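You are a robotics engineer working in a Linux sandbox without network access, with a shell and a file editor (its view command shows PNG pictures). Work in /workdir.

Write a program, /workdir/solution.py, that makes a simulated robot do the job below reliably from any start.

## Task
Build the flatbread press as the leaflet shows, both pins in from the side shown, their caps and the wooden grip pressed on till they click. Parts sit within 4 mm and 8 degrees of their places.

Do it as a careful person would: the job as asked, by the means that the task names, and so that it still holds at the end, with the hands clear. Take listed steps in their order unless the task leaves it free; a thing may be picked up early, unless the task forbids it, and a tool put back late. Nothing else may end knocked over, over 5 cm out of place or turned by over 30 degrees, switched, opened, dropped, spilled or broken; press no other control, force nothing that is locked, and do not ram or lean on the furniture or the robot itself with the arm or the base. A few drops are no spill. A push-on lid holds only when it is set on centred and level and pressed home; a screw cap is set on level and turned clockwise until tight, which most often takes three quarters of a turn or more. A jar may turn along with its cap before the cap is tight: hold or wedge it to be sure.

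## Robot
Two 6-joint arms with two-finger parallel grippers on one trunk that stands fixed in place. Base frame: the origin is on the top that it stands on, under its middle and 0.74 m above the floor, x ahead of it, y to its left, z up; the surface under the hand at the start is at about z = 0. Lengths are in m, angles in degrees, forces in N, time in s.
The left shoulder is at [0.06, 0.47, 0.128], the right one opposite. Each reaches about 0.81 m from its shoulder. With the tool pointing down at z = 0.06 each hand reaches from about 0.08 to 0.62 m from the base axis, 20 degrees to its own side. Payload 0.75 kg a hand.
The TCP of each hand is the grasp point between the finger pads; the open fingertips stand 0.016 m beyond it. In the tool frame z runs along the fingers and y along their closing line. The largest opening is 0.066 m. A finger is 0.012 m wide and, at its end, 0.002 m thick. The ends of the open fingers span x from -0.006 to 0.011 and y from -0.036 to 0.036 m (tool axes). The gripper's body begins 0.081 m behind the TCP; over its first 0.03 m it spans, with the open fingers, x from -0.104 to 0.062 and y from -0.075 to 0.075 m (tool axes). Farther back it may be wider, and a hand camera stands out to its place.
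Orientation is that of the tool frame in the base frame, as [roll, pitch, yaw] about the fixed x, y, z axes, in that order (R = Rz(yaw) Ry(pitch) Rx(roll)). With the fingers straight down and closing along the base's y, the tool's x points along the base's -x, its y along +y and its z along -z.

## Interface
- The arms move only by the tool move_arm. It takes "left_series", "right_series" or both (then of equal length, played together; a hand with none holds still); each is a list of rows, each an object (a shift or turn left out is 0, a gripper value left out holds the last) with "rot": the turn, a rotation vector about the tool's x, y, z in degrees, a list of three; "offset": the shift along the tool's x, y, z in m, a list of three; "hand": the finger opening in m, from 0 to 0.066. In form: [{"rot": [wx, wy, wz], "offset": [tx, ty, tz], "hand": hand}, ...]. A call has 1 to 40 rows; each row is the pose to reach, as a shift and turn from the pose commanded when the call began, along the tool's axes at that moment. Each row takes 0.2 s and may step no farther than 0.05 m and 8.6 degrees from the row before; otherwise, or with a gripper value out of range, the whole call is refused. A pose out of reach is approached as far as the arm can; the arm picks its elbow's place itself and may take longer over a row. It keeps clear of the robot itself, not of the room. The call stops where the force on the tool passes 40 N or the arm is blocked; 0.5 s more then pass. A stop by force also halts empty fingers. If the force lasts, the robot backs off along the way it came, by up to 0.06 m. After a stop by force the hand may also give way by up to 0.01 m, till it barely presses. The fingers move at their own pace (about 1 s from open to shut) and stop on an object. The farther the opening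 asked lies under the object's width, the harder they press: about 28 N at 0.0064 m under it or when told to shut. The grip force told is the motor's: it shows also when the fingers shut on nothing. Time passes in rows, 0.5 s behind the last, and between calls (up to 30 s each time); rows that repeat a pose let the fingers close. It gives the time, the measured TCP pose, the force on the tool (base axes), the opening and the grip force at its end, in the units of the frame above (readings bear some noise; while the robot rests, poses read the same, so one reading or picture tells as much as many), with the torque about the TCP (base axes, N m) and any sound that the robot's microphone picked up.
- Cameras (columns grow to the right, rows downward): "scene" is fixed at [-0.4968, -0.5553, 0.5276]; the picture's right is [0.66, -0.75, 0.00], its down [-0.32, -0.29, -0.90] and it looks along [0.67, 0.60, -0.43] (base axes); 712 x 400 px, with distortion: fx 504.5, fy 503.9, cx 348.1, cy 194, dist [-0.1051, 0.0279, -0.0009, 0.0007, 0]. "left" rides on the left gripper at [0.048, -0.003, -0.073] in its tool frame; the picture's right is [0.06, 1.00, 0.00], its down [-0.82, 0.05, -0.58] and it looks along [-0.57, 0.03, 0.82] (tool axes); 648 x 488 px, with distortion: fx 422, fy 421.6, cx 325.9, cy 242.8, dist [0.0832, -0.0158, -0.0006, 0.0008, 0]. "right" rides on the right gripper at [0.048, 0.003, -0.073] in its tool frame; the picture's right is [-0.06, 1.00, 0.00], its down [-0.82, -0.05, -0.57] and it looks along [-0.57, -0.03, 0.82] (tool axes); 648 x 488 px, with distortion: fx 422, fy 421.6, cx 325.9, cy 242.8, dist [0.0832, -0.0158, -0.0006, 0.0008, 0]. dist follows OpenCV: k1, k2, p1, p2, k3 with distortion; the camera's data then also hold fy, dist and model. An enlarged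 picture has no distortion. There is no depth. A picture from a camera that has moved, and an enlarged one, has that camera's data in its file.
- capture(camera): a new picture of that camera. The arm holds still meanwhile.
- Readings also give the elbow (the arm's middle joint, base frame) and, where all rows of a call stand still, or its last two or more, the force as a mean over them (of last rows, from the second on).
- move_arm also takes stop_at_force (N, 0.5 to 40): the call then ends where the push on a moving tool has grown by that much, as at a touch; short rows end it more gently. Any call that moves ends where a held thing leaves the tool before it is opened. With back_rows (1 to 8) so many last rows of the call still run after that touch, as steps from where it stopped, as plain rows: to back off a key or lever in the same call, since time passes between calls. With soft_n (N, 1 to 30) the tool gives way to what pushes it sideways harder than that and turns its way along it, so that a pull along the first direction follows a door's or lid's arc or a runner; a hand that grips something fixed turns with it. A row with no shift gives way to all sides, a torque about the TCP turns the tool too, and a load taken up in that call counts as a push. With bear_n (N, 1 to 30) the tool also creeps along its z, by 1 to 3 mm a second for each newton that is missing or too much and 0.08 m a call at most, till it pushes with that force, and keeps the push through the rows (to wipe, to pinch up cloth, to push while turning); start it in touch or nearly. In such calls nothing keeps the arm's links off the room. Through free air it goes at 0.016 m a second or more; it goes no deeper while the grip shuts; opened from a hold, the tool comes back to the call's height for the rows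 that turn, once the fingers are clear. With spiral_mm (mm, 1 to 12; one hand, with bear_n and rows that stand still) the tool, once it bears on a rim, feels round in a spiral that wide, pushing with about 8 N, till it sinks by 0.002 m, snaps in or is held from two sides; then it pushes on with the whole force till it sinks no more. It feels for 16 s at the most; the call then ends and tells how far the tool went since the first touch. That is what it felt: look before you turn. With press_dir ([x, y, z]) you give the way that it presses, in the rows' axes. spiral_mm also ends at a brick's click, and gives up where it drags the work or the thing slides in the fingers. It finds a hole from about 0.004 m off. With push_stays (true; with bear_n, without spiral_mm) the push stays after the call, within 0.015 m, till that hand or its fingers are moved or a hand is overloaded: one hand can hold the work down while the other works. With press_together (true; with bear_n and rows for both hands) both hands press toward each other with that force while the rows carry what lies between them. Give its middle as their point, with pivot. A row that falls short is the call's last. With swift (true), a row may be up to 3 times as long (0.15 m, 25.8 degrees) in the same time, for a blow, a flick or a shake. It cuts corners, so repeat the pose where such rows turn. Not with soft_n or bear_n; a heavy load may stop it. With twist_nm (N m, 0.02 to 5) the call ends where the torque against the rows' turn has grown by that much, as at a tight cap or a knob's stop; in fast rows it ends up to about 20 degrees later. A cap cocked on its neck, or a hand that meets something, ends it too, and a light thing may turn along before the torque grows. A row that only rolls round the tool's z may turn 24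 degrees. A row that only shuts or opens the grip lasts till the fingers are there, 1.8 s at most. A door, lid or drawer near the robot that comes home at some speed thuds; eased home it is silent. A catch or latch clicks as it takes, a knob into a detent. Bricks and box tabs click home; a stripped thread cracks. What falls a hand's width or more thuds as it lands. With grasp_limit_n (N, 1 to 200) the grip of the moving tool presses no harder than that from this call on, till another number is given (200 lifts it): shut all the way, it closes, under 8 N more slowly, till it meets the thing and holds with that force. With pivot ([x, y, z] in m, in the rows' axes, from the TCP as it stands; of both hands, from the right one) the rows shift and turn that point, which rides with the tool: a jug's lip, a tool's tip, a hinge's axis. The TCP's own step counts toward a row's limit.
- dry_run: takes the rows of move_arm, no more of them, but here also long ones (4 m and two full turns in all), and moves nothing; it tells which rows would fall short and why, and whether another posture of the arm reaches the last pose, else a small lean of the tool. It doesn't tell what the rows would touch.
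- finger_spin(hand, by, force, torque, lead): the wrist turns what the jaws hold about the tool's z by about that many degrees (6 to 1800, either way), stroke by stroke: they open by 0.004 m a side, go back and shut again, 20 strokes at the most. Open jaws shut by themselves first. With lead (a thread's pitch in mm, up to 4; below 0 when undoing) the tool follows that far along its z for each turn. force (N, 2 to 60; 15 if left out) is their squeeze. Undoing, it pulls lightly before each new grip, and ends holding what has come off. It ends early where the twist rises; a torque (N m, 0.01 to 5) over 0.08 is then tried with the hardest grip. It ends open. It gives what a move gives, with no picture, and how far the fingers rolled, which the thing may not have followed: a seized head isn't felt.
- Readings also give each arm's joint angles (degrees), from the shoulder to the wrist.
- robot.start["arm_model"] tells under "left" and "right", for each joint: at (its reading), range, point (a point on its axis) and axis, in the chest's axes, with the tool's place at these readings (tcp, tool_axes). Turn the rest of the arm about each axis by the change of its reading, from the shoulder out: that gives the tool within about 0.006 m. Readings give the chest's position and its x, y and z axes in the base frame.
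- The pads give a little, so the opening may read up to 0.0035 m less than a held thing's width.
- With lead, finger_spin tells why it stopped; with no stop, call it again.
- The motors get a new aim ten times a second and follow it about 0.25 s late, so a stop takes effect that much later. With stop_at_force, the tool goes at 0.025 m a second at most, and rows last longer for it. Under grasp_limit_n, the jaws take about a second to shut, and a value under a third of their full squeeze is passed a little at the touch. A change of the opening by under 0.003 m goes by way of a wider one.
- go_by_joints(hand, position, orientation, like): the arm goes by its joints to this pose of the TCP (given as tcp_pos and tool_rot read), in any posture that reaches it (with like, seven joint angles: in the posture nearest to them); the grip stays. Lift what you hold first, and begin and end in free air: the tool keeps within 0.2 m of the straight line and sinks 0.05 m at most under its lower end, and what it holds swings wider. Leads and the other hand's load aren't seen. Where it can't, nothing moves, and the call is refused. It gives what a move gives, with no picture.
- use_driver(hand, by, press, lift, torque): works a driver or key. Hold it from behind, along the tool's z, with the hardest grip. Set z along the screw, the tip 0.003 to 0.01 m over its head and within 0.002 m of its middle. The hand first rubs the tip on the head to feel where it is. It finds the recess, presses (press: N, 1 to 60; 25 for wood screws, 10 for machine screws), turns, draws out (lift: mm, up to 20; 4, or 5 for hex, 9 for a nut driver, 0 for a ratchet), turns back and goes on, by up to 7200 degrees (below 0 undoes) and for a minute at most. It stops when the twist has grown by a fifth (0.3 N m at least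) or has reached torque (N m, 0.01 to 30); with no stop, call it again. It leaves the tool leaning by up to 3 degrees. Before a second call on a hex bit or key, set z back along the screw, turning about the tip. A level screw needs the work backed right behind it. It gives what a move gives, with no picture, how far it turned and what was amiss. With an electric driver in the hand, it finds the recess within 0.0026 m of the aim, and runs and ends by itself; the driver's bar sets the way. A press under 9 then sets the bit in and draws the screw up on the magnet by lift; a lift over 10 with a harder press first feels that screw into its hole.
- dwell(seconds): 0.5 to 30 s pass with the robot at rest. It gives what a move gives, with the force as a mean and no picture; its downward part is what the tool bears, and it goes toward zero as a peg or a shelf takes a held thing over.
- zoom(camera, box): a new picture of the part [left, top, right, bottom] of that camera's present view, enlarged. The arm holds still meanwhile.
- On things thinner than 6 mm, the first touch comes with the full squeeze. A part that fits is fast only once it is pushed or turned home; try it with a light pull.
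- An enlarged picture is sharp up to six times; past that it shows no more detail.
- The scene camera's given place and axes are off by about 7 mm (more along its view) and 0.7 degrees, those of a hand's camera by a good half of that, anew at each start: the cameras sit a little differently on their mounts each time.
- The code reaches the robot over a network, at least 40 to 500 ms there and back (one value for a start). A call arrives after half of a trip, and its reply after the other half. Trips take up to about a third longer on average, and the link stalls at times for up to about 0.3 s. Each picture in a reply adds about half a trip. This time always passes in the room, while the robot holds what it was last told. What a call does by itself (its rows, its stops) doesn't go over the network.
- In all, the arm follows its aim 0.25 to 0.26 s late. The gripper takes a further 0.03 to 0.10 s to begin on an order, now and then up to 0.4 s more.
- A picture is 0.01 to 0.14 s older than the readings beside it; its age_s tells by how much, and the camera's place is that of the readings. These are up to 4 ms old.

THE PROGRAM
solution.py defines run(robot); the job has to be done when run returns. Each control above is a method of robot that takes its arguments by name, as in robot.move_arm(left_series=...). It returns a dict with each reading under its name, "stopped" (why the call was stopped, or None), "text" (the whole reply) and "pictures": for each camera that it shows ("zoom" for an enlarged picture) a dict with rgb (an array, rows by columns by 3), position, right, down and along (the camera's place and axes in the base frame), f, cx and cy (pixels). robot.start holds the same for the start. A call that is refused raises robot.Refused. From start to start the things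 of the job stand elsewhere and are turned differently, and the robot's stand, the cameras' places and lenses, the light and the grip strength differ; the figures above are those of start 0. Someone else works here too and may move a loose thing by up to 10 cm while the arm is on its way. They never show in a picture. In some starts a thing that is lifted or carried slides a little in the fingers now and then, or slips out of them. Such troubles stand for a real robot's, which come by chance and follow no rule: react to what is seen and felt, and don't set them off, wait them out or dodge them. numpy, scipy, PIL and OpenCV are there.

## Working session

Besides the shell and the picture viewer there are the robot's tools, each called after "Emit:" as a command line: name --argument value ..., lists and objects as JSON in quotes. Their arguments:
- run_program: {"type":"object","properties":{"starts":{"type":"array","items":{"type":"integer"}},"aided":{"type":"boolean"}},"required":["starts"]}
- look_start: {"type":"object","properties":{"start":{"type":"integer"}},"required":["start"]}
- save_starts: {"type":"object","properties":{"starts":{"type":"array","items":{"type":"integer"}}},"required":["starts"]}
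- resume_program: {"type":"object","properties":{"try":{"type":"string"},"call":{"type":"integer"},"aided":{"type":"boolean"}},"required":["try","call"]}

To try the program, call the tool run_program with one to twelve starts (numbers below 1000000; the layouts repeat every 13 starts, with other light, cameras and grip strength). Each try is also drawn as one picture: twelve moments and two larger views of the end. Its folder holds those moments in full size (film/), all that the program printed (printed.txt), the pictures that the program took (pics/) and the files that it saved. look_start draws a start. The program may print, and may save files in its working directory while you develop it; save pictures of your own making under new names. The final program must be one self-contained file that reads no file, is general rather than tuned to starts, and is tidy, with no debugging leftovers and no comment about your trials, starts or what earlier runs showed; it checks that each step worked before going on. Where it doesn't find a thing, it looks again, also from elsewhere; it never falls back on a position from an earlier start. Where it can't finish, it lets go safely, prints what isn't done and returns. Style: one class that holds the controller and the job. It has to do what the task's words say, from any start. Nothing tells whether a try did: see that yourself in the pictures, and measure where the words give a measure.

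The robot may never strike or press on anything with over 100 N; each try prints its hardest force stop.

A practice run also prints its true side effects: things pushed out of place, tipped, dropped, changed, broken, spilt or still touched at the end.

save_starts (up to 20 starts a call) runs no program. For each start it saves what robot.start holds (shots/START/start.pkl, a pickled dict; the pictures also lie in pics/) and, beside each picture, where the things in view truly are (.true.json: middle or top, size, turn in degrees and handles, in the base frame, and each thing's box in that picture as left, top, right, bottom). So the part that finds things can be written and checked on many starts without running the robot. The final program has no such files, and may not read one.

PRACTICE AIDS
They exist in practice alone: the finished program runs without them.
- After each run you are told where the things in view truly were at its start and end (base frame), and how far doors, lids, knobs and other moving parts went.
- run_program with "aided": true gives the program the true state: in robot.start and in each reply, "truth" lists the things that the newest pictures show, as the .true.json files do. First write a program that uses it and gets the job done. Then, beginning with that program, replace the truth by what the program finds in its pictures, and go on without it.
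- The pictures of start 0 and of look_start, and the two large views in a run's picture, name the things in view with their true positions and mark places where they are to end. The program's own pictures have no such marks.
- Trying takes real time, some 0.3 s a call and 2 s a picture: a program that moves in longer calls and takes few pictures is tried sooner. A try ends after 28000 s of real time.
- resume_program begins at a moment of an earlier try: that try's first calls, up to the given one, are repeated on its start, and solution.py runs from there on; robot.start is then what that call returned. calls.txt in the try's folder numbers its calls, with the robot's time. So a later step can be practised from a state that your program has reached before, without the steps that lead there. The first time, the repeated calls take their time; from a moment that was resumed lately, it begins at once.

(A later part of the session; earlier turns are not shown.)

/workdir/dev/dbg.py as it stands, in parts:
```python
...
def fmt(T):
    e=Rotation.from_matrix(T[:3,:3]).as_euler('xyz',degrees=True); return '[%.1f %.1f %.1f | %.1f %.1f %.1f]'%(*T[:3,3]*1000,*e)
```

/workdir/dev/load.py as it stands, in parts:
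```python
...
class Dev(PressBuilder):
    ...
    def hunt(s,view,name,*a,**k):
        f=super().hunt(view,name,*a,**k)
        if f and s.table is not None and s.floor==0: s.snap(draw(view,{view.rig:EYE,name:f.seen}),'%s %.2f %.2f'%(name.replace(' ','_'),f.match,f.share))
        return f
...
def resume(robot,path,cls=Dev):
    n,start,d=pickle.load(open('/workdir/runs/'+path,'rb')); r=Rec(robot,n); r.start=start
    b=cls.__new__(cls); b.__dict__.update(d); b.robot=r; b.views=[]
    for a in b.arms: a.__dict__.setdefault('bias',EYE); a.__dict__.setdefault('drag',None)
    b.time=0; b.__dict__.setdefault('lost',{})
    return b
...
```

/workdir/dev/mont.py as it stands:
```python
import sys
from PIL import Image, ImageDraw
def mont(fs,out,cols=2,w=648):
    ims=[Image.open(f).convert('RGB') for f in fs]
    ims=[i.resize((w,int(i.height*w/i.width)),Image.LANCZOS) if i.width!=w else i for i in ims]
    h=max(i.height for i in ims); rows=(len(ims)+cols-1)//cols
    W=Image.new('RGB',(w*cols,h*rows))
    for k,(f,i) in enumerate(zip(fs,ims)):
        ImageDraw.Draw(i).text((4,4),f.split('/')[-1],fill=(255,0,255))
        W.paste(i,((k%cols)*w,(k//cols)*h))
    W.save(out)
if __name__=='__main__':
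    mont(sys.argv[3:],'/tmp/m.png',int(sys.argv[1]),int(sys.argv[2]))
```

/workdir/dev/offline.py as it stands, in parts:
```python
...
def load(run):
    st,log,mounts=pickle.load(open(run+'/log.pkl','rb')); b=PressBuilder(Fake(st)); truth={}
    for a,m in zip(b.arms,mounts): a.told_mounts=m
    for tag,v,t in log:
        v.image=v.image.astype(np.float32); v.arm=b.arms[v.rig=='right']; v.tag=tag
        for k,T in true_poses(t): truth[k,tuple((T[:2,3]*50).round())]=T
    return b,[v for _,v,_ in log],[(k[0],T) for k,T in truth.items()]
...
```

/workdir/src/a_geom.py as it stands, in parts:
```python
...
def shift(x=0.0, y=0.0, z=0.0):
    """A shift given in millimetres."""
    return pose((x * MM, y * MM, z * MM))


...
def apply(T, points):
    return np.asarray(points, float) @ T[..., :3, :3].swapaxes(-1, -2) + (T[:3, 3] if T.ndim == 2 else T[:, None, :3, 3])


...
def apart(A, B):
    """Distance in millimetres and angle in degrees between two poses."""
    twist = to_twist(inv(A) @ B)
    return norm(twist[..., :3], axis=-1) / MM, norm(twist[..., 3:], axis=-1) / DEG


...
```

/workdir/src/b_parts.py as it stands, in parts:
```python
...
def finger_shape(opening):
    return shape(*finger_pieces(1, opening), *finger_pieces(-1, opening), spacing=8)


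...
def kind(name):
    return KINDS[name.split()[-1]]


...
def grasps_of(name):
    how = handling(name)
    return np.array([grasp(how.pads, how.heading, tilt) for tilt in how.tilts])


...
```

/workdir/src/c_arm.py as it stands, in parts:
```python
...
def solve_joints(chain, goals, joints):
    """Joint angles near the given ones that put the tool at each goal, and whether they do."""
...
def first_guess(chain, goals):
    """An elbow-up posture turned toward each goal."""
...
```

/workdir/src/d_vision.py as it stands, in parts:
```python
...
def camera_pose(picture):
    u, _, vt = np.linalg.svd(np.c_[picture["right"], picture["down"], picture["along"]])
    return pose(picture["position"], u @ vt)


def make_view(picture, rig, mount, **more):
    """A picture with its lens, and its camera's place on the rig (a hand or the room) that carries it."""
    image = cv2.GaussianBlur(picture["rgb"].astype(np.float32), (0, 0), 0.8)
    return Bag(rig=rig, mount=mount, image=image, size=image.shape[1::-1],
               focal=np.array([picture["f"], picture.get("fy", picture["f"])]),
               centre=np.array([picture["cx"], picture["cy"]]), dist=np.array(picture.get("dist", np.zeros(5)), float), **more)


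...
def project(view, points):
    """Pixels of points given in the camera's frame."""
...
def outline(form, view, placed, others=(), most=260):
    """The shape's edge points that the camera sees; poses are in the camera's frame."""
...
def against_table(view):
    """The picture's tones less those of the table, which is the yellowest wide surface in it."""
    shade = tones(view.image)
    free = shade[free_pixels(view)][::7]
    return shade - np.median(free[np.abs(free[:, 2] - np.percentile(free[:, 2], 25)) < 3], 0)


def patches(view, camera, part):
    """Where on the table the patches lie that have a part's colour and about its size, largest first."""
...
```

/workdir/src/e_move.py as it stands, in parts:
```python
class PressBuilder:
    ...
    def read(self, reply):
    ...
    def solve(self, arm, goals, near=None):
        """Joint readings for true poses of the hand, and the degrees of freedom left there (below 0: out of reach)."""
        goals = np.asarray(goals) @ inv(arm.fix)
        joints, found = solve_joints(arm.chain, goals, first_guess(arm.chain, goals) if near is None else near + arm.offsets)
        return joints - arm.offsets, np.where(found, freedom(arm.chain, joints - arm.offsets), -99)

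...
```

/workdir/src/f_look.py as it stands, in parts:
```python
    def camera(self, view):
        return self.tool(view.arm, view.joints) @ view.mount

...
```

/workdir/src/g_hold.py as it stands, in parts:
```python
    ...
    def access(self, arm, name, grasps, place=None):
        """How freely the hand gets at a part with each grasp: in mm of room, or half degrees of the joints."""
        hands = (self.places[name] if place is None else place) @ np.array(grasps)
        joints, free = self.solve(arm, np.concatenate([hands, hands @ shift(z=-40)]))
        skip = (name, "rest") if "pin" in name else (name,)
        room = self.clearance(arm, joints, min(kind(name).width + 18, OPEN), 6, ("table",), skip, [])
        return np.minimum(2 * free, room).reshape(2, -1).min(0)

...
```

View /tmp/m.png

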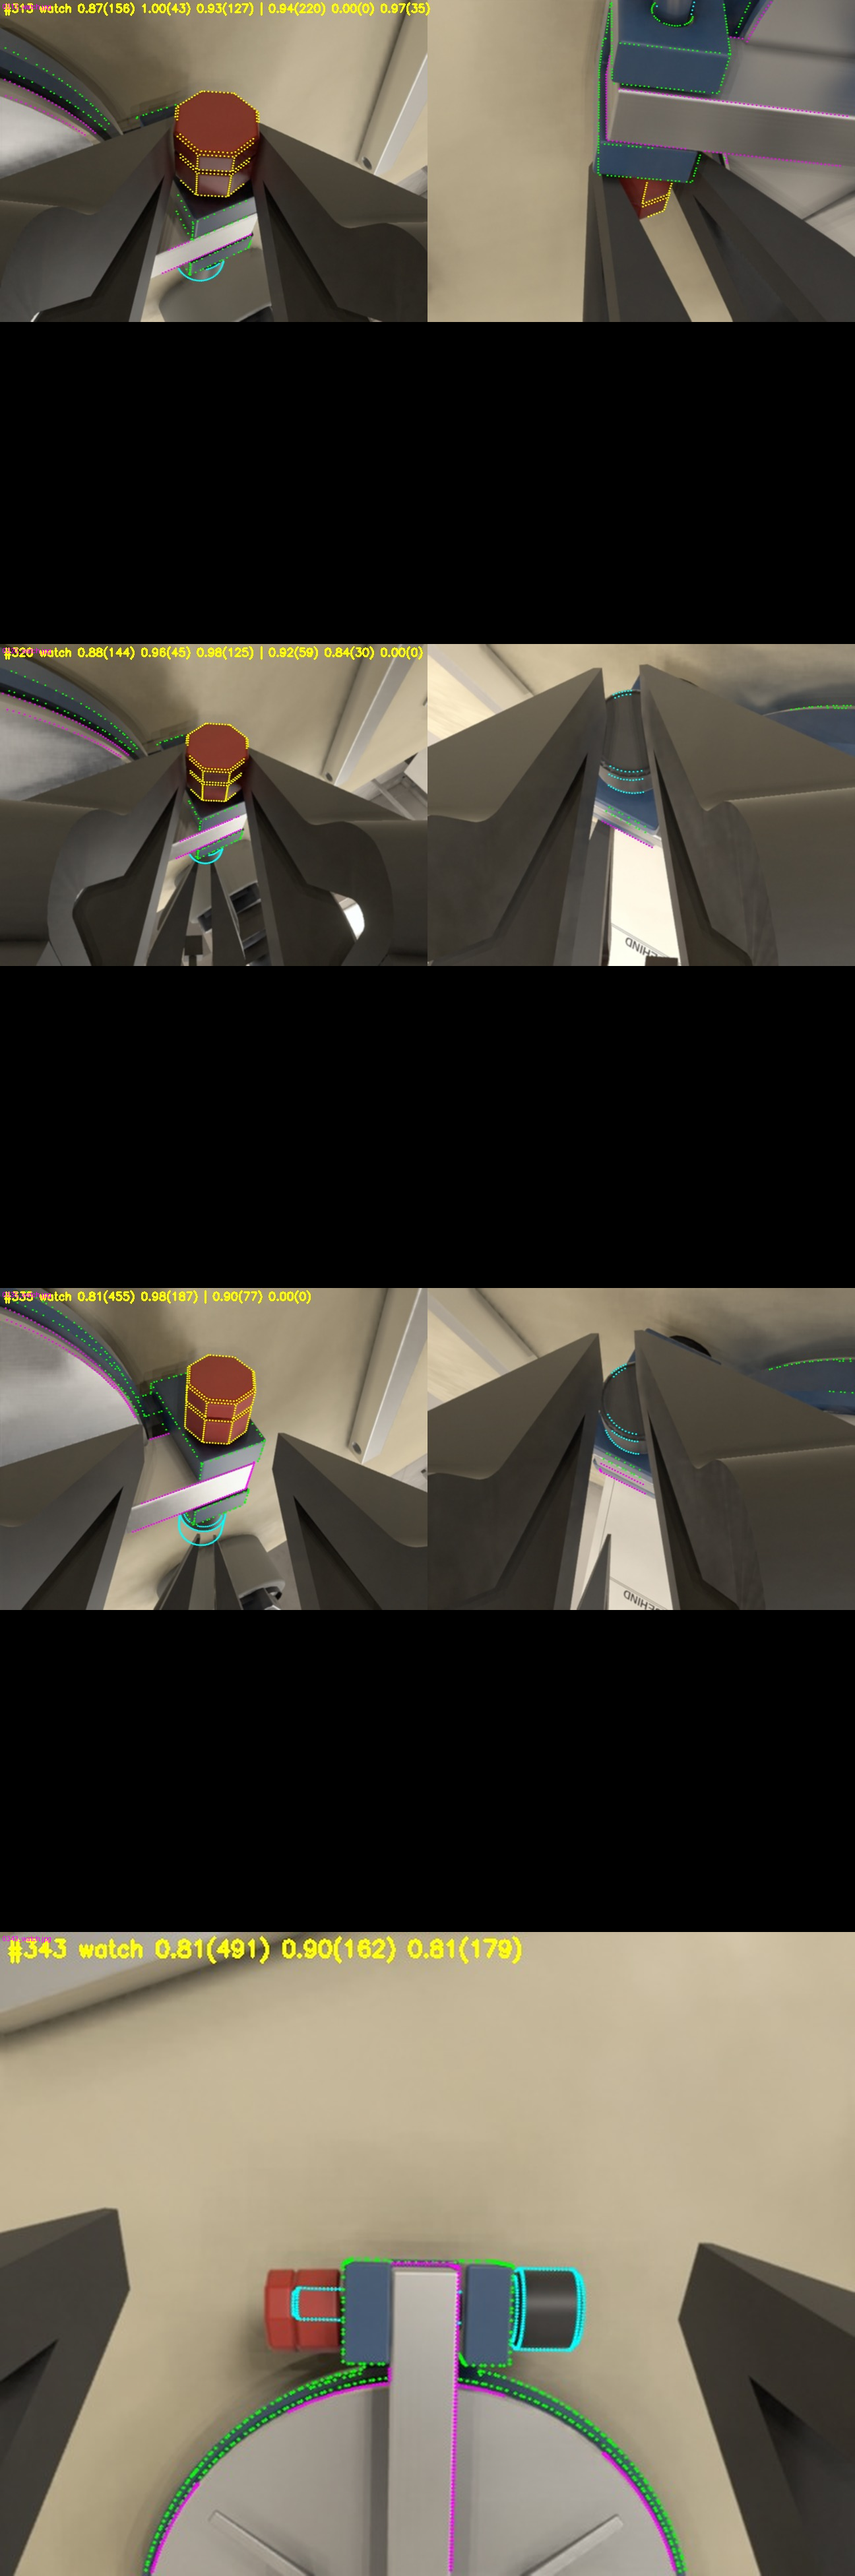

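```bash
cd /workdir/runs; sed -n 1,104p 032_start28/printed.txt | grep -v "   look" | cut -c1-420; ls 032_start28/ov | awk -F_ '$1>395 && $1<480' | tr '\n' ' '
```

```text
#49 gauge 10 [1.  0.5 0.5 0.6 0.5 0.9 0.4 0.5 0.5 0.9]
#81 gauge 12 [1.8 1.3 0.7 1.1 1.3 1.1 0.5 0.6 0.5 0.2 0.2 0.8]
#81 gauge 12 [1.8 1.3 0.7 1.1 1.3 1.1 0.5 0.6 0.5 0.2 0.2 0.8]
#81 survey t=187 cpu=44
#99 leaflet [-80.0 -120.0 0.0 | 0.0 0.0 180.0] base [200.4 -8.7 0.0 | 0.0 0.0 176.5] plate [114.0 -286.9 -1.7 | -0.0 -0.0 -14.8] lever [246.2 155.4 8.3 | -0.1 -0.0 -173.0] low pin [250.2 352.0 15.1 | -0.0 -0.1 -90.7] high pin [187.0 346.3 14.3 | -0.1 0.3 -90.4] rest [218.6 349.2 16.0 | 0.0 0.0 -90.6] low cap [267.4 -179.6 9.5 | 0.0 0.0 103.5] high cap [330.1 -176.9 8.8 | 0.2 0.1 114.8] grip [-34.9 254.1 13.0 | -0.1 0
checkpoint survey call 99
#99 sites 12 22 cpu=101
#99 drag [200.4 -8.7 0.0 | 0.0 0.0 176.5] [(-1, 0, -14), (-1, -20, 0), (-1, 0, -14), (1, -20, 0)]
#112 take right base True 40.1 [-93.4 -0.7 58.4 | 179.1 -0.3 180.0]
#123 TRUTH base off 13 {'centre': [0.221, -0.025, 0.033], 'size': [0.16, 0.217, 0.066], 'yaw': 66.0, 'tilt': 0, 'foot_top_z': [0.0, 0.066]}
#123 inspect base moved 5 mm 1 deg
#124  -> True [227.5 -28.4 -0.3 | -0.1 -0.1 156.1]
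#124 drag [227.5 -28.4 -0.3 | -0.1 -0.1 156.1] [(1, -20, 0)]
#133 take left base True 39.8 [100.1 -0.0 42.0 | -180.0 0.0 180.0]
#140 inspect base moved 6 mm 1 deg
#141  -> True [233.5 -12.8 -0.9 | 0.2 -0.2 136.8]
checkpoint site call 141
#141 == mount plate t=341 cpu=106
#159 take right plate True 15.6 [13.1 0.5 28.9 | -178.9 -0.1 -179.5]
#198 judge plate 0.93(406) [-0.1 -0.1  0.5] 
#200 state base [233.6 -12.6 -0.6 | 0.1 0.4 137.0] plate [-0.1 -0.1 0.5 | -0.2 -0.2 1.3]
#200 == mount low pin t=429 cpu=112
#211 take left low pin True 18.5 [1.0 0.0 8.6 | -179.0 -9.9 179.3]
#265 judge low pin 0.86(267) [-2.7 -0.1 -0.8] 
#267 state base [230.8 -12.4 -3.6 | 0.3 -0.4 137.2] plate [-0.0 0.5 0.3 | 0.1 -0.2 1.7] low pin [-2.7 -0.1 -0.8 | -0.0 0.1 -0.8]
#267 == mount low cap t=520 cpu=122
#281 take right low cap True 18.9 [2.8 -0.0 11.5 | 179.1 -19.4 -179.2]
#328 press [-6.5  0.1  0.2]
   #329 heard: snap
#335 judge low cap 0.97(187) [ 0.5 -0.1 -0.2] 
#337 state base [232.8 -10.5 -1.6 | -0.2 0.4 136.3] low pin [-1.2 0.6 -0.5 | -0.0 -0.2 0.2] low cap [1.6 -0.7 -0.7 | 30.3 0.2 0.4]
#337 == mount lever t=624 cpu=129
#358 take left lever True 15.6 [-100.5 0.4 12.6 | -179.0 -0.1 -0.2]
#362 TRUTH lever off 12 {'centre': [0.127, 0.142, 0.051], 'size': [0.016, 0.016, 0.246], 'yaw': 98.0, 'tilt': 90, 'foot_top_z': [0.043, 0.059]}
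#367 TRUTH lever off 13 {'centre': [0.211, 0.004, 0.092], 'size': [0.016, 0.016, 0.246], 'yaw': 48.0, 'tilt': 90, 'foot_top_z': [0.083, 0.1]}
#397 judge lever 0.87(183) [ 0.1 -0.3 -0.2] swing -1.2
#399 state base [231.7 -12.1 -0.4 | -0.2 -0.2 137.0] low cap [-0.0 0.0 0.0 | 0.0 0.0 -0.0] lever [0.1 -0.3 -0.2 | -0.2 -0.0 -0.3]
#399 == mount high pin t=720 cpu=140
#402 inspect high pin moved 5 mm 0 deg
#438 take left high pin False 37.9 
#476 take left high pin False 38.1 
#514 take left high pin False 37.7 
#550 take left high pin False 38.1 
#570 take left high pin False 38.0 
Trouble: the high pin can't be picked up.
#570 LET GO [None, None]
#572 review
#576 judge lever 0.99(85) [ 0.2 -0.1 -0.2] swing 0.6
#578 judge low cap 0.93(158) [ 1.7 -0.1 -0.2] low pin 0.79(103) [-0.5  0.1 -1. ] lever 0.85(201) [ 0.8 -0.5  0. ] plate 0.98(97) [0.8 0.2 0.1] swing -0.1
#579 == mount high pin t=993 cpu=149
#603 take left high pin False 37.9 
#625 take left high pin False 37.8 
#648 take left high pin False 38.0 
#672 take left high pin False 38.0 
#703 take left high pin False 37.9 
Trouble: the high pin can't be picked up.
#703 LET GO [None, None]
#705 review
#709 judge lever 0.99(85) [ 0.1 -0.1 -0.1] swing -0.0
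#711 judge low cap 0.94(159) [ 1.8 -0.1 -0.2] low pin 0.77(102) [-0.5  0.  -0.9] lever 0.85(201) [ 0.7 -0.4  0. ] plate 0.98(97) [ 0.8 -0.   0.1] swing -0.0
#712 == mount high pin t=1196 cpu=159
#750 take left high pin False 38.3 
#788 take left high pin False 38.2 
#826 take left high pin False 37.9 
   #862 stopped: stopped in row 1 (left hand): the force on the tool passed its limit at 44 N (the readings are from after the stop); the commanded pose is now the measured one
#864 take left high pin False 38.1 
#867 inspect high pin moved 4 mm 8 deg
#902 take left high pin False 38.0 
Trouble: the high pin can't be picked up.
#902 LET GO [None, None]
0397_watch.jpg 0402_high_pin.jpg 0414_high_pin.jpg 0441_high_pin.jpg 0453_high_pin.jpg 0479_high_pin.jpg 
```

```bash
cd /workdir; O=runs/032_start28/ov; ls $O | grep -E "low_pin"; python3 dev/mont.py 2 560 $O/020*low_pin.jpg $O/0402_high_pin.jpg $O/0414_high_pin.jpg; sed -n 400,440p runs/032_start28/calls.txt | cut -c1-150
```

```text
0202_low_pin.jpg
0206_low_pin.jpg
400 722.4 s move_arm
401 723.9 s move_arm
402 724.3 s zoom
403 726.2 s move_arm
404 727.3 s move_arm
405 728.4 s move_arm
406 729.5 s move_arm
407 730.5 s move_arm
408 731.6 s move_arm
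409 732.7 s move_arm
410 733.7 s move_arm
411 735.2 s move_arm
412 736.7 s move_arm
413 738.2 s move_arm
414 738.6 s zoom
415 742.6 s move_arm
416 744.6 s move_arm
417 745.8 s move_arm
418 746.8 s move_arm
419 747.9 s move_arm
420 749.0 s move_arm
421 750.1 s move_arm
422 751.1 s move_arm
423 752.2 s move_arm
424 753.3 s move_arm
425 760.7 s move_arm
426 765.5 s move_arm
427 766.6 s move_arm
428 767.7 s move_arm
429 768.8 s move_arm
430 769.9 s move_arm
431 771.0 s move_arm
432 772.2 s move_arm
433 773.2 s move_arm
434 774.4 s move_arm
435 775.8 s move_arm
436 777.4 s move_arm
437 781.5 s move_arm
438 782.7 s move_arm
439 786.2 s move_arm
440 787.6 s move_arm
```

View /tmp/m.png

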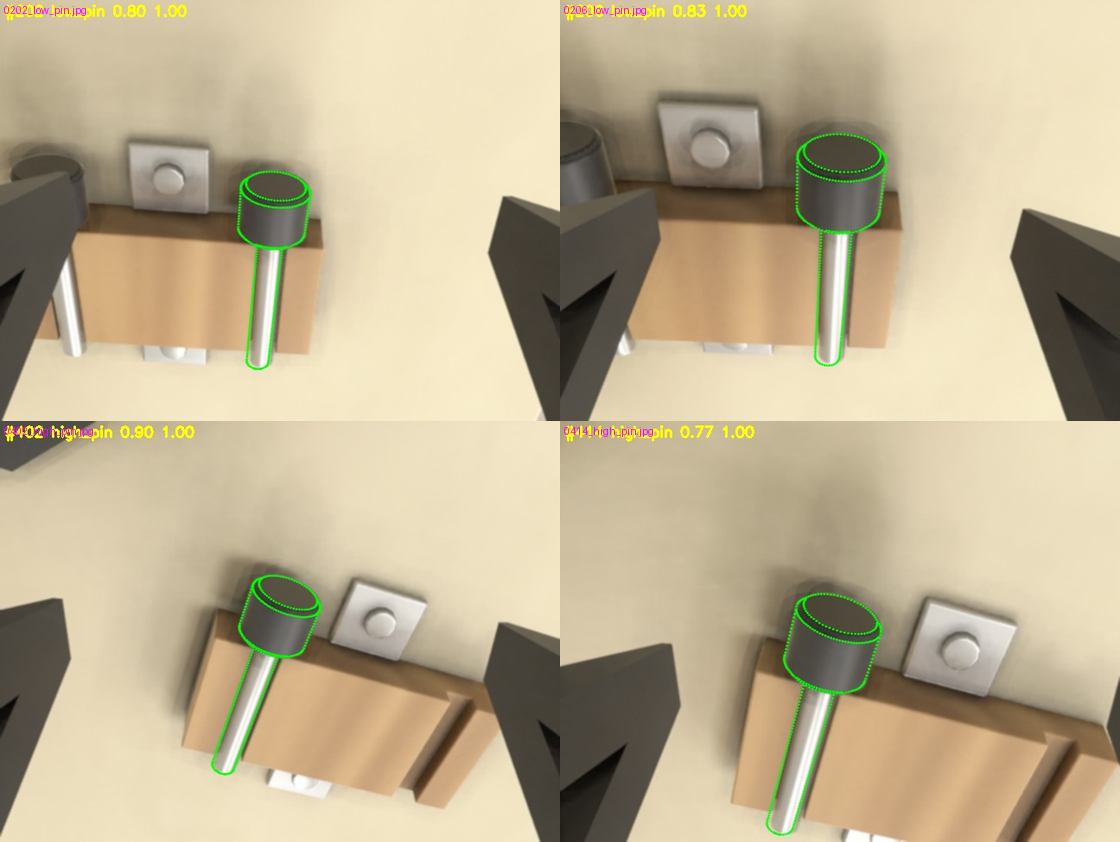

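```bash
cd /workdir; cat dev/offline.py dev/dbg.py; cat runs/032_start28/pics/$(ls runs/032_start28/pics | grep json | sed -n 1p); ls runs/032_start28/pics | head -20; ls runs/032_start28/pics | wc -l
```

```text
exec(open('/workdir/dev/load.py').read())
class Fake:
    def __init__(s,st): s.start=st
def load(run):
    st,log,mounts=pickle.load(open(run+'/log.pkl','rb')); b=PressBuilder(Fake(st)); truth={}
    for a,m in zip(b.arms,mounts): a.told_mounts=m
    for tag,v,t in log:
        v.image=v.image.astype(np.float32); v.arm=b.arms[v.rig=='right']; v.tag=tag
        for k,T in true_poses(t): truth[k,tuple((T[:2,3]*50).round())]=T
    return b,[v for _,v,_ in log],[(k[0],T) for k,T in truth.items()]
RUNS=['runs/008_start0']+sorted(glob.glob('runs/009_*'))
def calibrated(run):
    b,views,truth=load(run)
    for a,(m,o,f) in zip(b.arms,pickle.load(open(run+'/cal.pkl','rb'))): a.mount,a.offsets,a.fix=m,o,f
    for v in views:
        v.mount=v.arm.mount; v.joints=solve_joints(v.arm.chain,v.told@inv(from_twist(to_twist(np.array(v.arm.told_mounts)).mean(0))),v.joints)[0]
    return b,[v for v in views if v.tag!='narrow'],truth
import pickle,json,time,sys,os
np.set_printoptions(suppress=True,linewidth=200,precision=3)
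def draw(view,poses,up=1):
    im=cv2.resize((255*(np.clip(view.image,0,255)/255)**0.75).astype(np.uint8),None,fx=up,fy=up,interpolation=cv2.INTER_CUBIC)
    cam=inv(poses[view.rig]@view.mount); cols=[(0,255,0),(255,0,255),(0,255,255),(255,255,0),(255,128,0)]; k=0
    for body in view.bodies:
        n,f,m=body
        if m is not None: continue
        e=outline(f,view,cam@poses[n],[(b[1],cam@poses[b[0]],b[2] or 0.0003) for b in view.bodies if b is not body],most=400)
        for p in e.pixels:
            cv2.circle(im,tuple(int(round(c*16)) for c in (p+0.5)*up-0.5),12,cols[k%5],-1,cv2.LINE_AA,4)
        k+=1
    return im
def sheet(ims,cols,path='/tmp/m.png',w=None):
    if w: ims=[cv2.resize(i,(w,int(i.shape[0]*w/i.shape[1])),interpolation=cv2.INTER_AREA) for i in ims]
    h=max(i.shape[0] for i in ims); w=max(i.shape[1] for i in ims)
    W=np.zeros((h*((len(ims)+cols-1)//cols),w*cols,3),np.uint8)
    for k,i in enumerate(ims): W[k//cols*h:k//cols*h+i.shape[0],k%cols*w:k%cols*w+i.shape[1]]=i
    cv2.imwrite(path,W[...,::-1])
def true_poses(things):
    out=[]
    for t in things or []:
        k={'press base':'base','press plate':'plate','press lever':'lever','hinge pin':'pin','pin cap':'cap','wooden grip':'grip','leaflet':'leaflet'}.get(t['name'])
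        if not k: continue
        c=np.array(t['centre']); T=on_table(c[0],c[1],t['yaw']+(-90 if k in('cap','grip') else 90),c[2])
        out.append((k,T@{'base':shift(0,0,-33),'plate':shift(-15.4,0,-13),'lever':shift(-112.4),'pin':shift(-27),'leaflet':shift(-96,0,-133)}.get(k,EYE)))
    return out
def fmt(T):
    e=Rotation.from_matrix(T[:3,:3]).as_euler('xyz',degrees=True); return '[%.1f %.1f %.1f | %.1f %.1f %.1f]'%(*T[:3,3]*1000,*e)
{"position": [0.2732, 0.2657, 0.3704], "right": [-0.0588, 0.9981, 0.0151], "down": [0.8255, 0.0401, 0.563], "along": [0.5613, 0.0455, -0.8263], "f": 422.0, "cx": 325.9, "cy": 242.8, "fy": 421.6, "dist": [0.0832, -0.0158, -0.0006, 0.0008, 0], "model": "radial", "age_s": 0.034}000_left.json
000_left.png
000_right.json
000_right.png
000_scene.json
000_scene.png
002_left.json
002_left.png
005_left.json
005_left.png
009_left.json
009_left.png
012_left.json
012_left.png
014_left.json
014_left.png
017_left.json
017_left.png
023_left.json
023_left.png
980
```

```bash
cd /workdir; cat > dev/ck.py <<'E'
exec(open('/workdir/dev/load.py').read())
class Fake:
    def __init__(s,st=None): s.start=st; s.Refused=Exception
def ck(run,tag='site',cls=Dev):
    return resume(Fake(),'%s/ck_%s.pkl'%(run,tag),cls)
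def cam_of(run,n):
    f=sorted(glob.glob('/workdir/runs/%s/pics/%03d_*.json'%(run,n)))[0]; return camera_pose(json.load(open(f)))
E
cat > /tmp/a.py <<'E'
exec(open('/workdir/dev/ck.py').read())
b=ck('032_start28'); arm=b.arms[0]
print(arm.chain.limits/DEG, arm.offsets/DEG, fmt(arm.fix)); print(arm.chain.points, arm.chain.axes)
for g in grasps_of('high pin'):
  for back in (0,40):
    j,f=b.solve(arm,b.places['high pin']@g@shift(z=-back)); print(j/DEG,f)
print(b.access(arm,'high pin',grasps_of('high pin')))
print(b.robot.start['arm_model']['left'])
E
python3 /tmp/a.py; ls runs/032_start28/pics | grep -E "^4[0-5]"
```

```text
408_zoom.json
408_zoom.png
413_zoom.json
413_zoom.png
414_zoom.json
414_zoom.png
418_zoom.json
418_zoom.png
419_zoom.json
419_zoom.png
425_zoom.json
425_zoom.png
426_zoom.json
426_zoom.png
428_zoom.json
428_zoom.png
429_zoom.json
429_zoom.png
432_zoom.json
432_zoom.png
433_zoom.json
433_zoom.png
436_zoom.json
436_zoom.png
437_zoom.json
437_zoom.png
438_zoom.json
438_zoom.png
439_zoom.json
439_zoom.png
443_zoom.json
443_zoom.png
444_zoom.json
444_zoom.png
450_zoom.json
450_zoom.pngTraceback (most recent call last):
  File "/tmp/a.py", line 2, in <module>
    b=ck('032_start28'); arm=b.arms[0]
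  File "<string>", line 5, in ck
  File "<string>", line 113, in resume
  File "<string>", line 8, in __init__
AttributeError: 'NoneType' object has no attribute 'get'
```

```bash
cd /workdir; sed -i 's/st=None): s.start=st/st={}): s.start=st/' dev/ck.py; python3 /tmp/a.py
```

```text
[[-175. -104.    2. -175. -105. -175.]
 [ 175.   70.  178.  175.  126.  175.]] [-1.243  0.384 -0.6    3.602 -0.98  -1.527] [0.7 -0.2 -0.3 | -0.1 -0.3 0.1]
[[0.06  0.47  0.08 ]
 [0.06  0.47  0.128]
 [0.092 0.445 0.431]
 [0.246 0.326 0.475]
 [0.324 0.267 0.497]
 [0.322 0.268 0.393]] [[ 0.     0.    -1.   ]
 [ 0.61   0.792  0.   ]
 [ 0.61   0.792  0.   ]
 [-0.773  0.595 -0.22 ]
 [ 0.61   0.792 -0.001]
 [ 0.016 -0.011  1.   ]]
[ 36.393 -22.685 156.917   8.284  42.328 -62.289] 21.083117744933816
[ 34.301 -31.137 152.939   6.328  54.844 -61.308] 25.060688066002353
[ 41.496 -20.563 154.826   1.494  44.353 -52.198] 23.17370152874415
[ 40.604 -28.346 150.676   0.702  56.304 -51.832] 27.323542759471717
[ 45.961 -17.947 152.641  -4.015  47.044 -43.822] 25.35936651641248
[ 45.985 -25.009 148.3    -3.954  58.446 -43.894] 29.69990858794266
[23.828 27.955 29.178]
{'at': [37.6, -3.65, 0.0, 80.94, 0.05, 103.84, 37.48], 'range': [[-175.0, 175.0], [-104.0, 70.0], [0.0, 0.0], [2.0, 178.0], [-175.0, 175.0], [-105.0, 126.0], [-175.0, 175.0]], 'point': [[0.06, 0.47, -0.048], [0.06, 0.47, 0.0], [0.06, 0.47, 0.0], [0.092, 0.4454, 0.3032], [0.2465, 0.3263, 0.3472], [0.3238, 0.2668, 0.3692], [0.3221, 0.268, 0.2645]], 'axis': [[0.0, 0.0, -1.0], [0.6102, 0.7922, 0.0], [0.0, 0.0, 0.0], [0.6102, 0.7922, 0.0], [-0.7728, 0.5953, -0.22], [0.6104, 0.7921, -0.0009], [0.0162, -0.0113, 0.9998]], 'slides': [False, False, False, False, False, False, False], 'tcp': [0.3207, 0.2691, 0.1695], 'tool_axes': [[-0.9999, 0.0014, 0.0154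], [0.0016, 0.9999, 0.0113], [-0.0154, 0.0113, -0.9998]]}
```

```bash
cd /workdir; cat dev/replay029.py | head -20; ls runs/032_start29/pics | grep png | sed -n 1,60p | tr '\n' ' '; grep -E "capture|zoom" runs/032_start29/calls.txt | sed -n 1,50p | tr '\n' ';'; sed -n 1,8p runs/032_start29/printed.txt | cut -c1-200
```

```text
exec(open('/workdir/dev/load.py').read())
from PIL import Image
RUN='runs/029_start3'
calls=[l.split() for l in open(RUN+'/calls.txt')]
pc=[int(c[0]) for c in calls if c[3] in('zoom','capture') and int(c[0])>84]
fs=sorted(glob.glob(RUN+'/pics/*.json'),key=lambda f:int(os.path.basename(f).split('_')[0]))
M=dict(zip(pc[::-1],fs[::-1]))
class FakeRobot:
    def __init__(s,start): s.start=start; s.n=0; s.t=0; s.queue=[]; s.Refused=Exception
    def pic(s):
        s.n=s.queue.pop(0); p=json.load(open(M[s.n])); p['rgb']=np.array(Image.open(M[s.n][:-4]+'png').convert('RGB')); return p
    def zoom(s,camera,box): return {'pictures':{'zoom':s.pic()}}
    def capture(s,camera): return {'pictures':{camera:s.pic()}}
def session(ck,name,hand,hold,width,looks):
    n,start,d=pickle.load(open(f'/workdir/{RUN}/ck_{ck}.pkl','rb')); b=Dev.__new__(Dev); b.__dict__.update(d); b.robot=FakeRobot(start); b.views=[]
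    arm=b.arms[hand=='right']; idle=b.other(arm); arm.bias=idle.bias=EYE; arm.load=name; arm.width=width; idle.width=66
    arm.hold=pose(np.array(hold[:3])*MM,Rotation.from_euler('xyz',hold[3:],degrees=True).as_matrix()); b.places.pop(name)
    def put(a,c):
        T=camera_pose(json.load(open(M[c])))@inv(from_twist(to_twist(np.array(a.told_mounts)).mean(0))); a.joints=solve_joints(a.chain,T,first_guess(a.chain,T))[0]
    put(idle,looks[0]); b.robot.queue=[looks[0]]; b.watch(idle,np.zeros(3),150)
000_left.png 000_right.png 000_scene.png 002_left.png 005_left.png 009_left.png 011_left.png 014_left.png 016_left.png 019_left.png 022_left.png 025_left.png 029_right.png 032_right.png 036_right.png 038_right.png 041_right.png 043_right.png 046_right.png 050_left.png 053_left.png 055_left.png 057_left.png 061_right.png 064_right.png 066_right.png 068_right.png 073_left.png 075_left.png 078_left.png 080_left.png 083_left.png 085_left.png 088_left.png 090_left.png 093_left.png 095_right.png 098_right.png 100_right.png 102_right.png 105_right.png 107_left.png 109_left.png 112_left.png 114_left.png 117_left.png 119_left.png 121_left.png 124_left.png 126_left.png 128_right.png 131_right.png 133_right.png 135_right.png 138_right.png 140_right.png 142_right.png 144_right.png 147_right.png 151_left.png 2 4.1 s capture;4 6.3 s capture;7 13.0 s capture;9 16.5 s capture;11 20.2 s capture;13 24.1 s capture;15 28.4 s capture;17 34.0 s capture;19 39.1 s capture;22 48.0 s capture;24 50.3 s capture;27 56.4 s capture;29 59.8 s capture;31 63.9 s capture;33 68.1 s capture;35 72.6 s capture;38 82.4 s capture;40 85.5 s capture;42 88.1 s capture;44 90.2 s capture;47 95.6 s capture;49 98.7 s capture;51 101.3 s capture;53 103.4 s capture;56 138.9 s capture;58 143.4 s capture;60 147.6 s capture;62 154.3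 s capture;64 163.7 s capture;66 169.6 s capture;68 174.1 s capture;70 179.7 s capture;72 187.0 s capture;74 191.9 s capture;76 197.8 s capture;78 201.9 s capture;80 206.5 s capture;82 213.1 s capture;84 217.4 s capture;86 221.0 s capture;88 225.1 s capture;90 231.8 s capture;92 240.9 s capture;94 246.6 s capture;96 250.9 s capture;98 256.4 s capture;100 263.3 s capture;102 267.5 s capture;104 273.3 s capture;106 277.1 s capture;#36 gauge 12 [0.9 0.9 0.4 0.8 1.  0.3 1.1 1.5 0.7 0.9 1.2 4.1]
#36 gauge 11 [0.8 0.8 0.4 0.8 1.  0.3 0.9 1.3 0.7 1.  0.7]
#36 survey t=78 cpu=22
#54 SEARCH low pin None
#82  found low pin [52.7 -302.1 16.2 | 0.0 -0.0 88.5]
#82 SEARCH high pin None
Trouble: the high pin is not found.
#118 LET GO [None, None]
```

```bash
cd /workdir; P=runs/032_start29/pics; python3 dev/mont.py 3 520 $P/061_right.png $P/064_right.png $P/066_right.png $P/068_right.png $P/095_right.png $P/098_right.png $P/100_right.png $P/102_right.png $P/105_right.png
```

```text
(no output)
```

View /tmp/m.png

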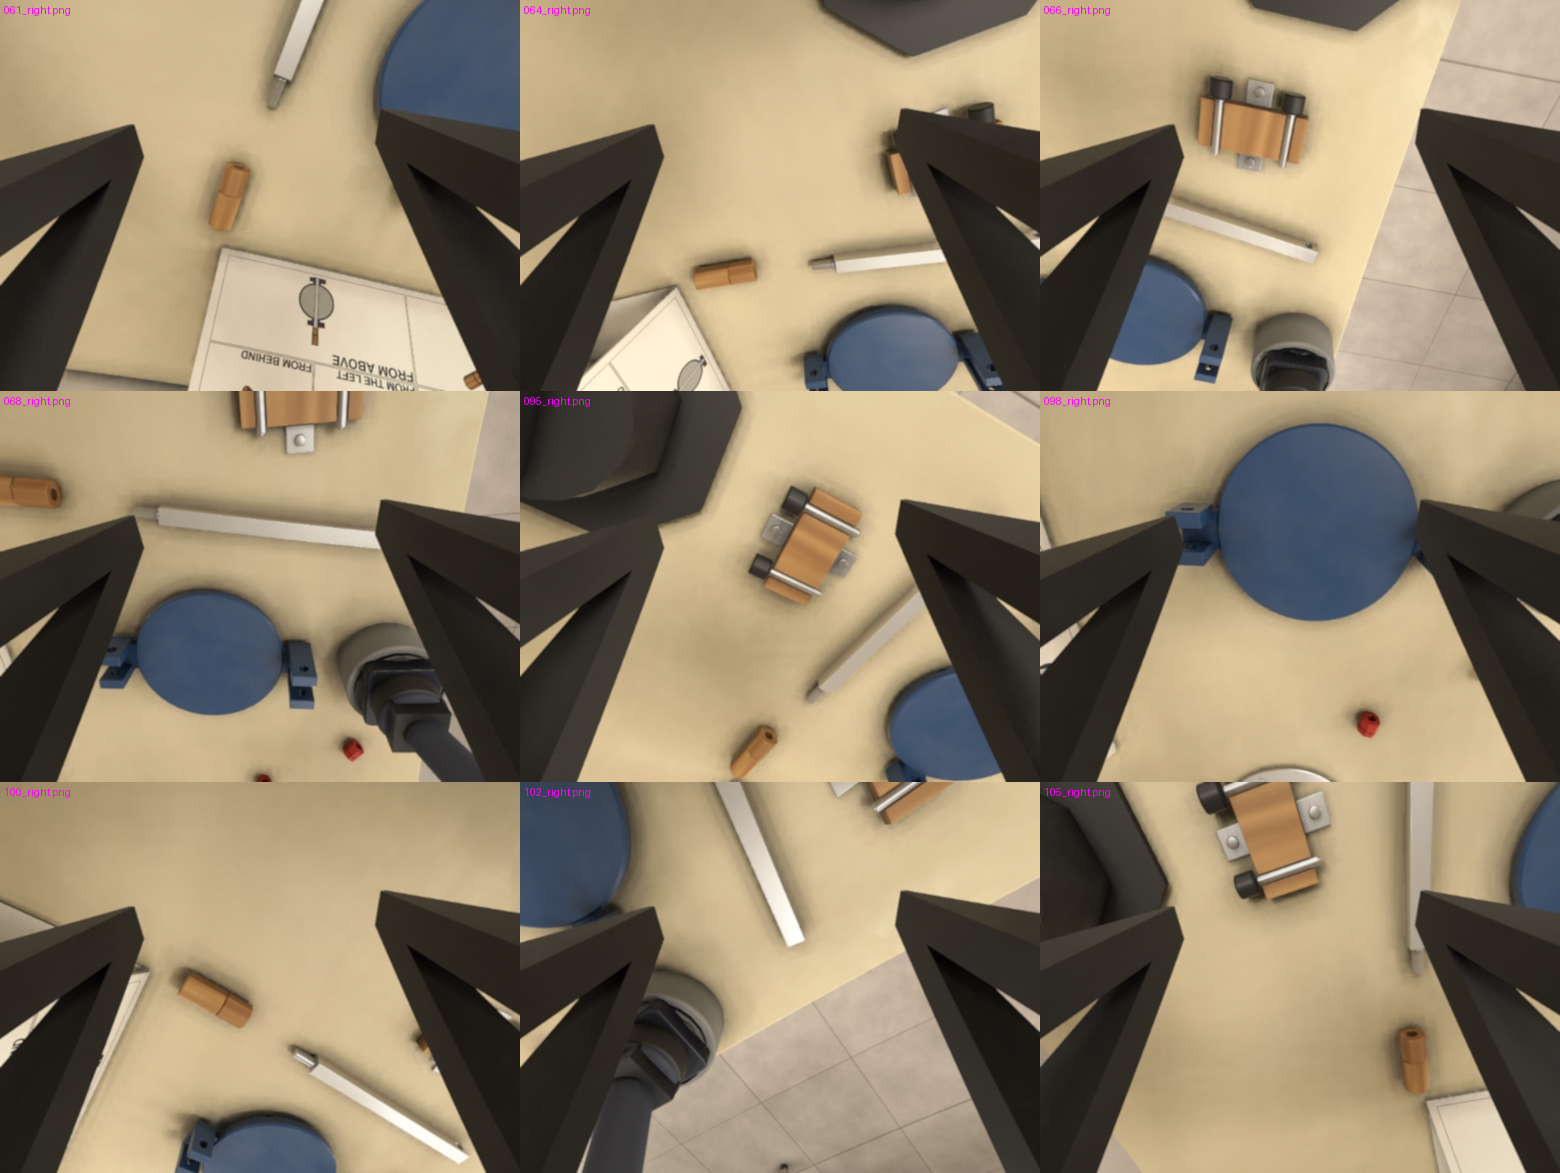

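```bash
cd /workdir; cat >> dev/ck.py <<'E'
from PIL import Image
def pictures(run):
    """call number -> json file"""
    calls=[l.split() for l in open('/workdir/runs/%s/calls.txt'%run)]
    pc=[int(c[0]) for c in calls if len(c)>3 and c[3] in('zoom','capture')]
    fs=sorted(glob.glob('/workdir/runs/%s/pics/*.json'%run),key=lambda f:int(os.path.basename(f).split('_')[0]))
    fs=[f for f in fs if not os.path.basename(f).startswith('000_')]
    return dict(zip(pc,fs))
def view_of(b,f,hand=None,width=66):
    p=json.load(open(f)); p['rgb']=np.array(Image.open(f[:-4]+'png').convert('RGB'))
    hand=hand or ('left' if 'left' in f else 'right'); a=b.arms[hand=='right']
    told=inv(a.chain.tool)@camera_pose(b.robot.start['pictures'][hand])
    T=camera_pose(p)@inv(told); j=solve_joints(a.chain,T,first_guess(a.chain,T))[0]
    return make_view(p,hand,a.mount,arm=a,joints=j,width=width)
E
cat > /tmp/a.py <<'E'
exec(open('/workdir/dev/ck.py').read())
for s in (26,27,28,30,31,32,33,34,35,36,37):
    run='032_start%d'%s; b=ck(run,'survey'); n=b.robot.n; b.floor=1; P=pictures(run)
    for c,f in P.items():
        if c>n or 'zoom' in f: continue
        v=view_of(b,f); cam=b.camera(v)
        for name in ('low pin','high pin'):
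            T=b.places[name]; pt=apply(inv(cam),T[:3,3]); px=project(v,pt)
            e=outline(kind('pin').form,v,inv(cam)@T,[(finger_shape(66),inv(v.mount),0.003)])
            if e.share>0.95 and pt[2]<0.4:
                sh=against_table(v); u,w=px.astype(int); sp=patches(v,cam,kind('pin'))
                d=min([norm(x[:2]-T[:2,3]) for x in sp]+[1])/MM
                h=b.hunt(v,name,T,range(0,360,10),17)
                print(s,c,name,'depth %.2f'%pt[2],np.median(sh[w-3:w+4,u-3:u+4].reshape(-1,3),0).round(0),'patch %.0f of %d'%(d,len(sp)),'match %.2f off %.1f %.0f'%(h.match,*apart(h.place,T)) if h else None)
E
python3 /tmp/a.py
```

```text
26 49 low pin depth 0.30 [-57.  -7.  21.] patch 1 of 2 match 0.74 off 1.5 0
26 49 high pin depth 0.30 [-61.  -7.  21.] patch 1 of 2 match 0.70 off 0.8 1
26 72 low pin depth 0.27 [-51.  -7.  23.] patch 5 of 3 match 0.75 off 0.6 0
26 72 high pin depth 0.30 [-52.  -8.  22.] patch 2 of 3 match 0.64 off 1.2 2
26 80 high pin depth 0.28 [-54.  -8.  24.] patch 0 of 2 match 0.75 off 0.3 0
27 45 low pin depth 0.28 [-83.  -6.  20.] patch 2 of 3 match 0.84 off 0.4 0
27 47 low pin depth 0.31 [-78.  -6.  20.] patch 4 of 4 match 0.83 off 1.5 0
27 47 high pin depth 0.32 [-79.  -6.  20.] patch 3 of 4 match 0.78 off 1.3 0
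28 83 low pin depth 0.30 [-82.  -6.  21.] patch 1 of 2 match 0.78 off 1.0 0
28 85 low pin depth 0.32 [-62.  -6.  20.] patch 3 of 4 match 0.76 off 3.0 0
28 85 high pin depth 0.31 [-56.  -6.  21.] patch 4 of 4 match 0.72 off 6.8 1
30 47 low pin depth 0.30 [-74.  -5.  21.] patch 4 of 3 match 0.77 off 1.6 0
30 47 high pin depth 0.30 [-65.  -6.  19.] patch 5 of 3 match 0.68 off 3.9 0
31 45 low pin depth 0.31 [-79.  -6.  18.] patch 5 of 4 match 0.85 off 1.4 0
31 47 high pin depth 0.30 [-74.  -7.  20.] patch 4 of 4 match 0.76 off 1.3 0
32 38 low pin depth 0.29 [-85.  -6.  19.] patch 2 of 4 match 0.81 off 2.2 0
32 38 high pin depth 0.28 [-77.  -8.  19.] patch 2 of 4 match 0.73 off 0.7 0
32 62 low pin depth 0.34 [-104.   -5.   17.] patch 5 of 3 match 0.75 off 3.5 0
32 68 low pin depth 0.26 [-86.  -7.  18.] patch 2 of 4 match 0.86 off 2.4 0
32 68 high pin depth 0.26 [-75.  -7.  21.] patch 2 of 4 match 0.74 off 1.1 0
32 130 low pin depth 0.29 [-85.  -7.  19.] patch 2 of 4 match 0.82 off 2.0 0
32 130 high pin depth 0.29 [-74.  -7.  20.] patch 2 of 4 match 0.73 off 0.5 0
32 154 low pin depth 0.34 [-103.   -5.   20.] patch 5 of 3 match 0.70 off 3.9 0
32 160 low pin depth 0.26 [-86.  -6.  20.] patch 2 of 4 match 0.85 off 2.6 0
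32 160 high pin depth 0.25 [-72.  -8.  21.] patch 2 of 4 match 0.73 off 1.2 0
33 47 low pin depth 0.30 [-65.  -7.  21.] patch 1 of 3 match 0.75 off 1.4 0
33 47 high pin depth 0.30 [-60.  -7.  21.] patch 2 of 3 match 0.59 off 1.8 1
33 70 low pin depth 0.27 [-55.  -8.  22.] patch 1 of 2 match 0.78 off 0.7 0
33 70 high pin depth 0.30 [-48.  -8.  22.] patch 3 of 2 match 0.64 off 1.8 1
33 78 high pin depth 0.27 [-57.  -8.  22.] patch 0 of 2 match 0.78 off 0.6 0
34 39 low pin depth 0.29 [-87.  -6.  21.] patch 3 of 2 match 0.82 off 1.8 0
34 41 low pin depth 0.32 [-82.  -6.  20.] patch 3 of 5 match 0.84 off 1.0 0
34 41 high pin depth 0.31 [-69.  -6.  21.] patch 3 of 5 match 0.81 off 0.9 1
35 49 low pin depth 0.30 [-76.  -7.  20.] patch 4 of 2 match 0.74 off 2.4 0
35 49 high pin depth 0.29 [-63.  -7.  21.] patch 4 of 2 match 0.65 off 2.3 1
35 72 low pin depth 0.27 [-66.  -8.  21.] patch 3 of 2 match 0.76 off 1.8 0
35 72 high pin depth 0.30 [-47.  -9.  22.] patch 2 of 2 match 0.66 off 1.4 1
35 80 high pin depth 0.27 [-59.  -8.  23.] patch 0 of 2 match 0.73 off 0.4 0
36 40 low pin depth 0.29 [-88.  -6.  20.] patch 2 of 3 match 0.78 off 0.8 0
36 42 low pin depth 0.33 [-86.  -6.  19.] patch 5 of 5 match 0.84 off 2.0 0
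36 42 high pin depth 0.32 [-85.  -6.  19.] patch 5 of 5 match 0.81 off 1.9 0
36 44 low pin depth 0.29 [-91.  -4.  14.] patch 7 of 3 match 0.79 off 6.3 1
37 40 high pin depth 0.31 [-84.  -6.  19.] patch 3 of 3 match 0.70 off 1.1 0
37 42 low pin depth 0.28 [-82.  -7.  20.] patch 2 of 3 match 0.72 off 1.0 0
```

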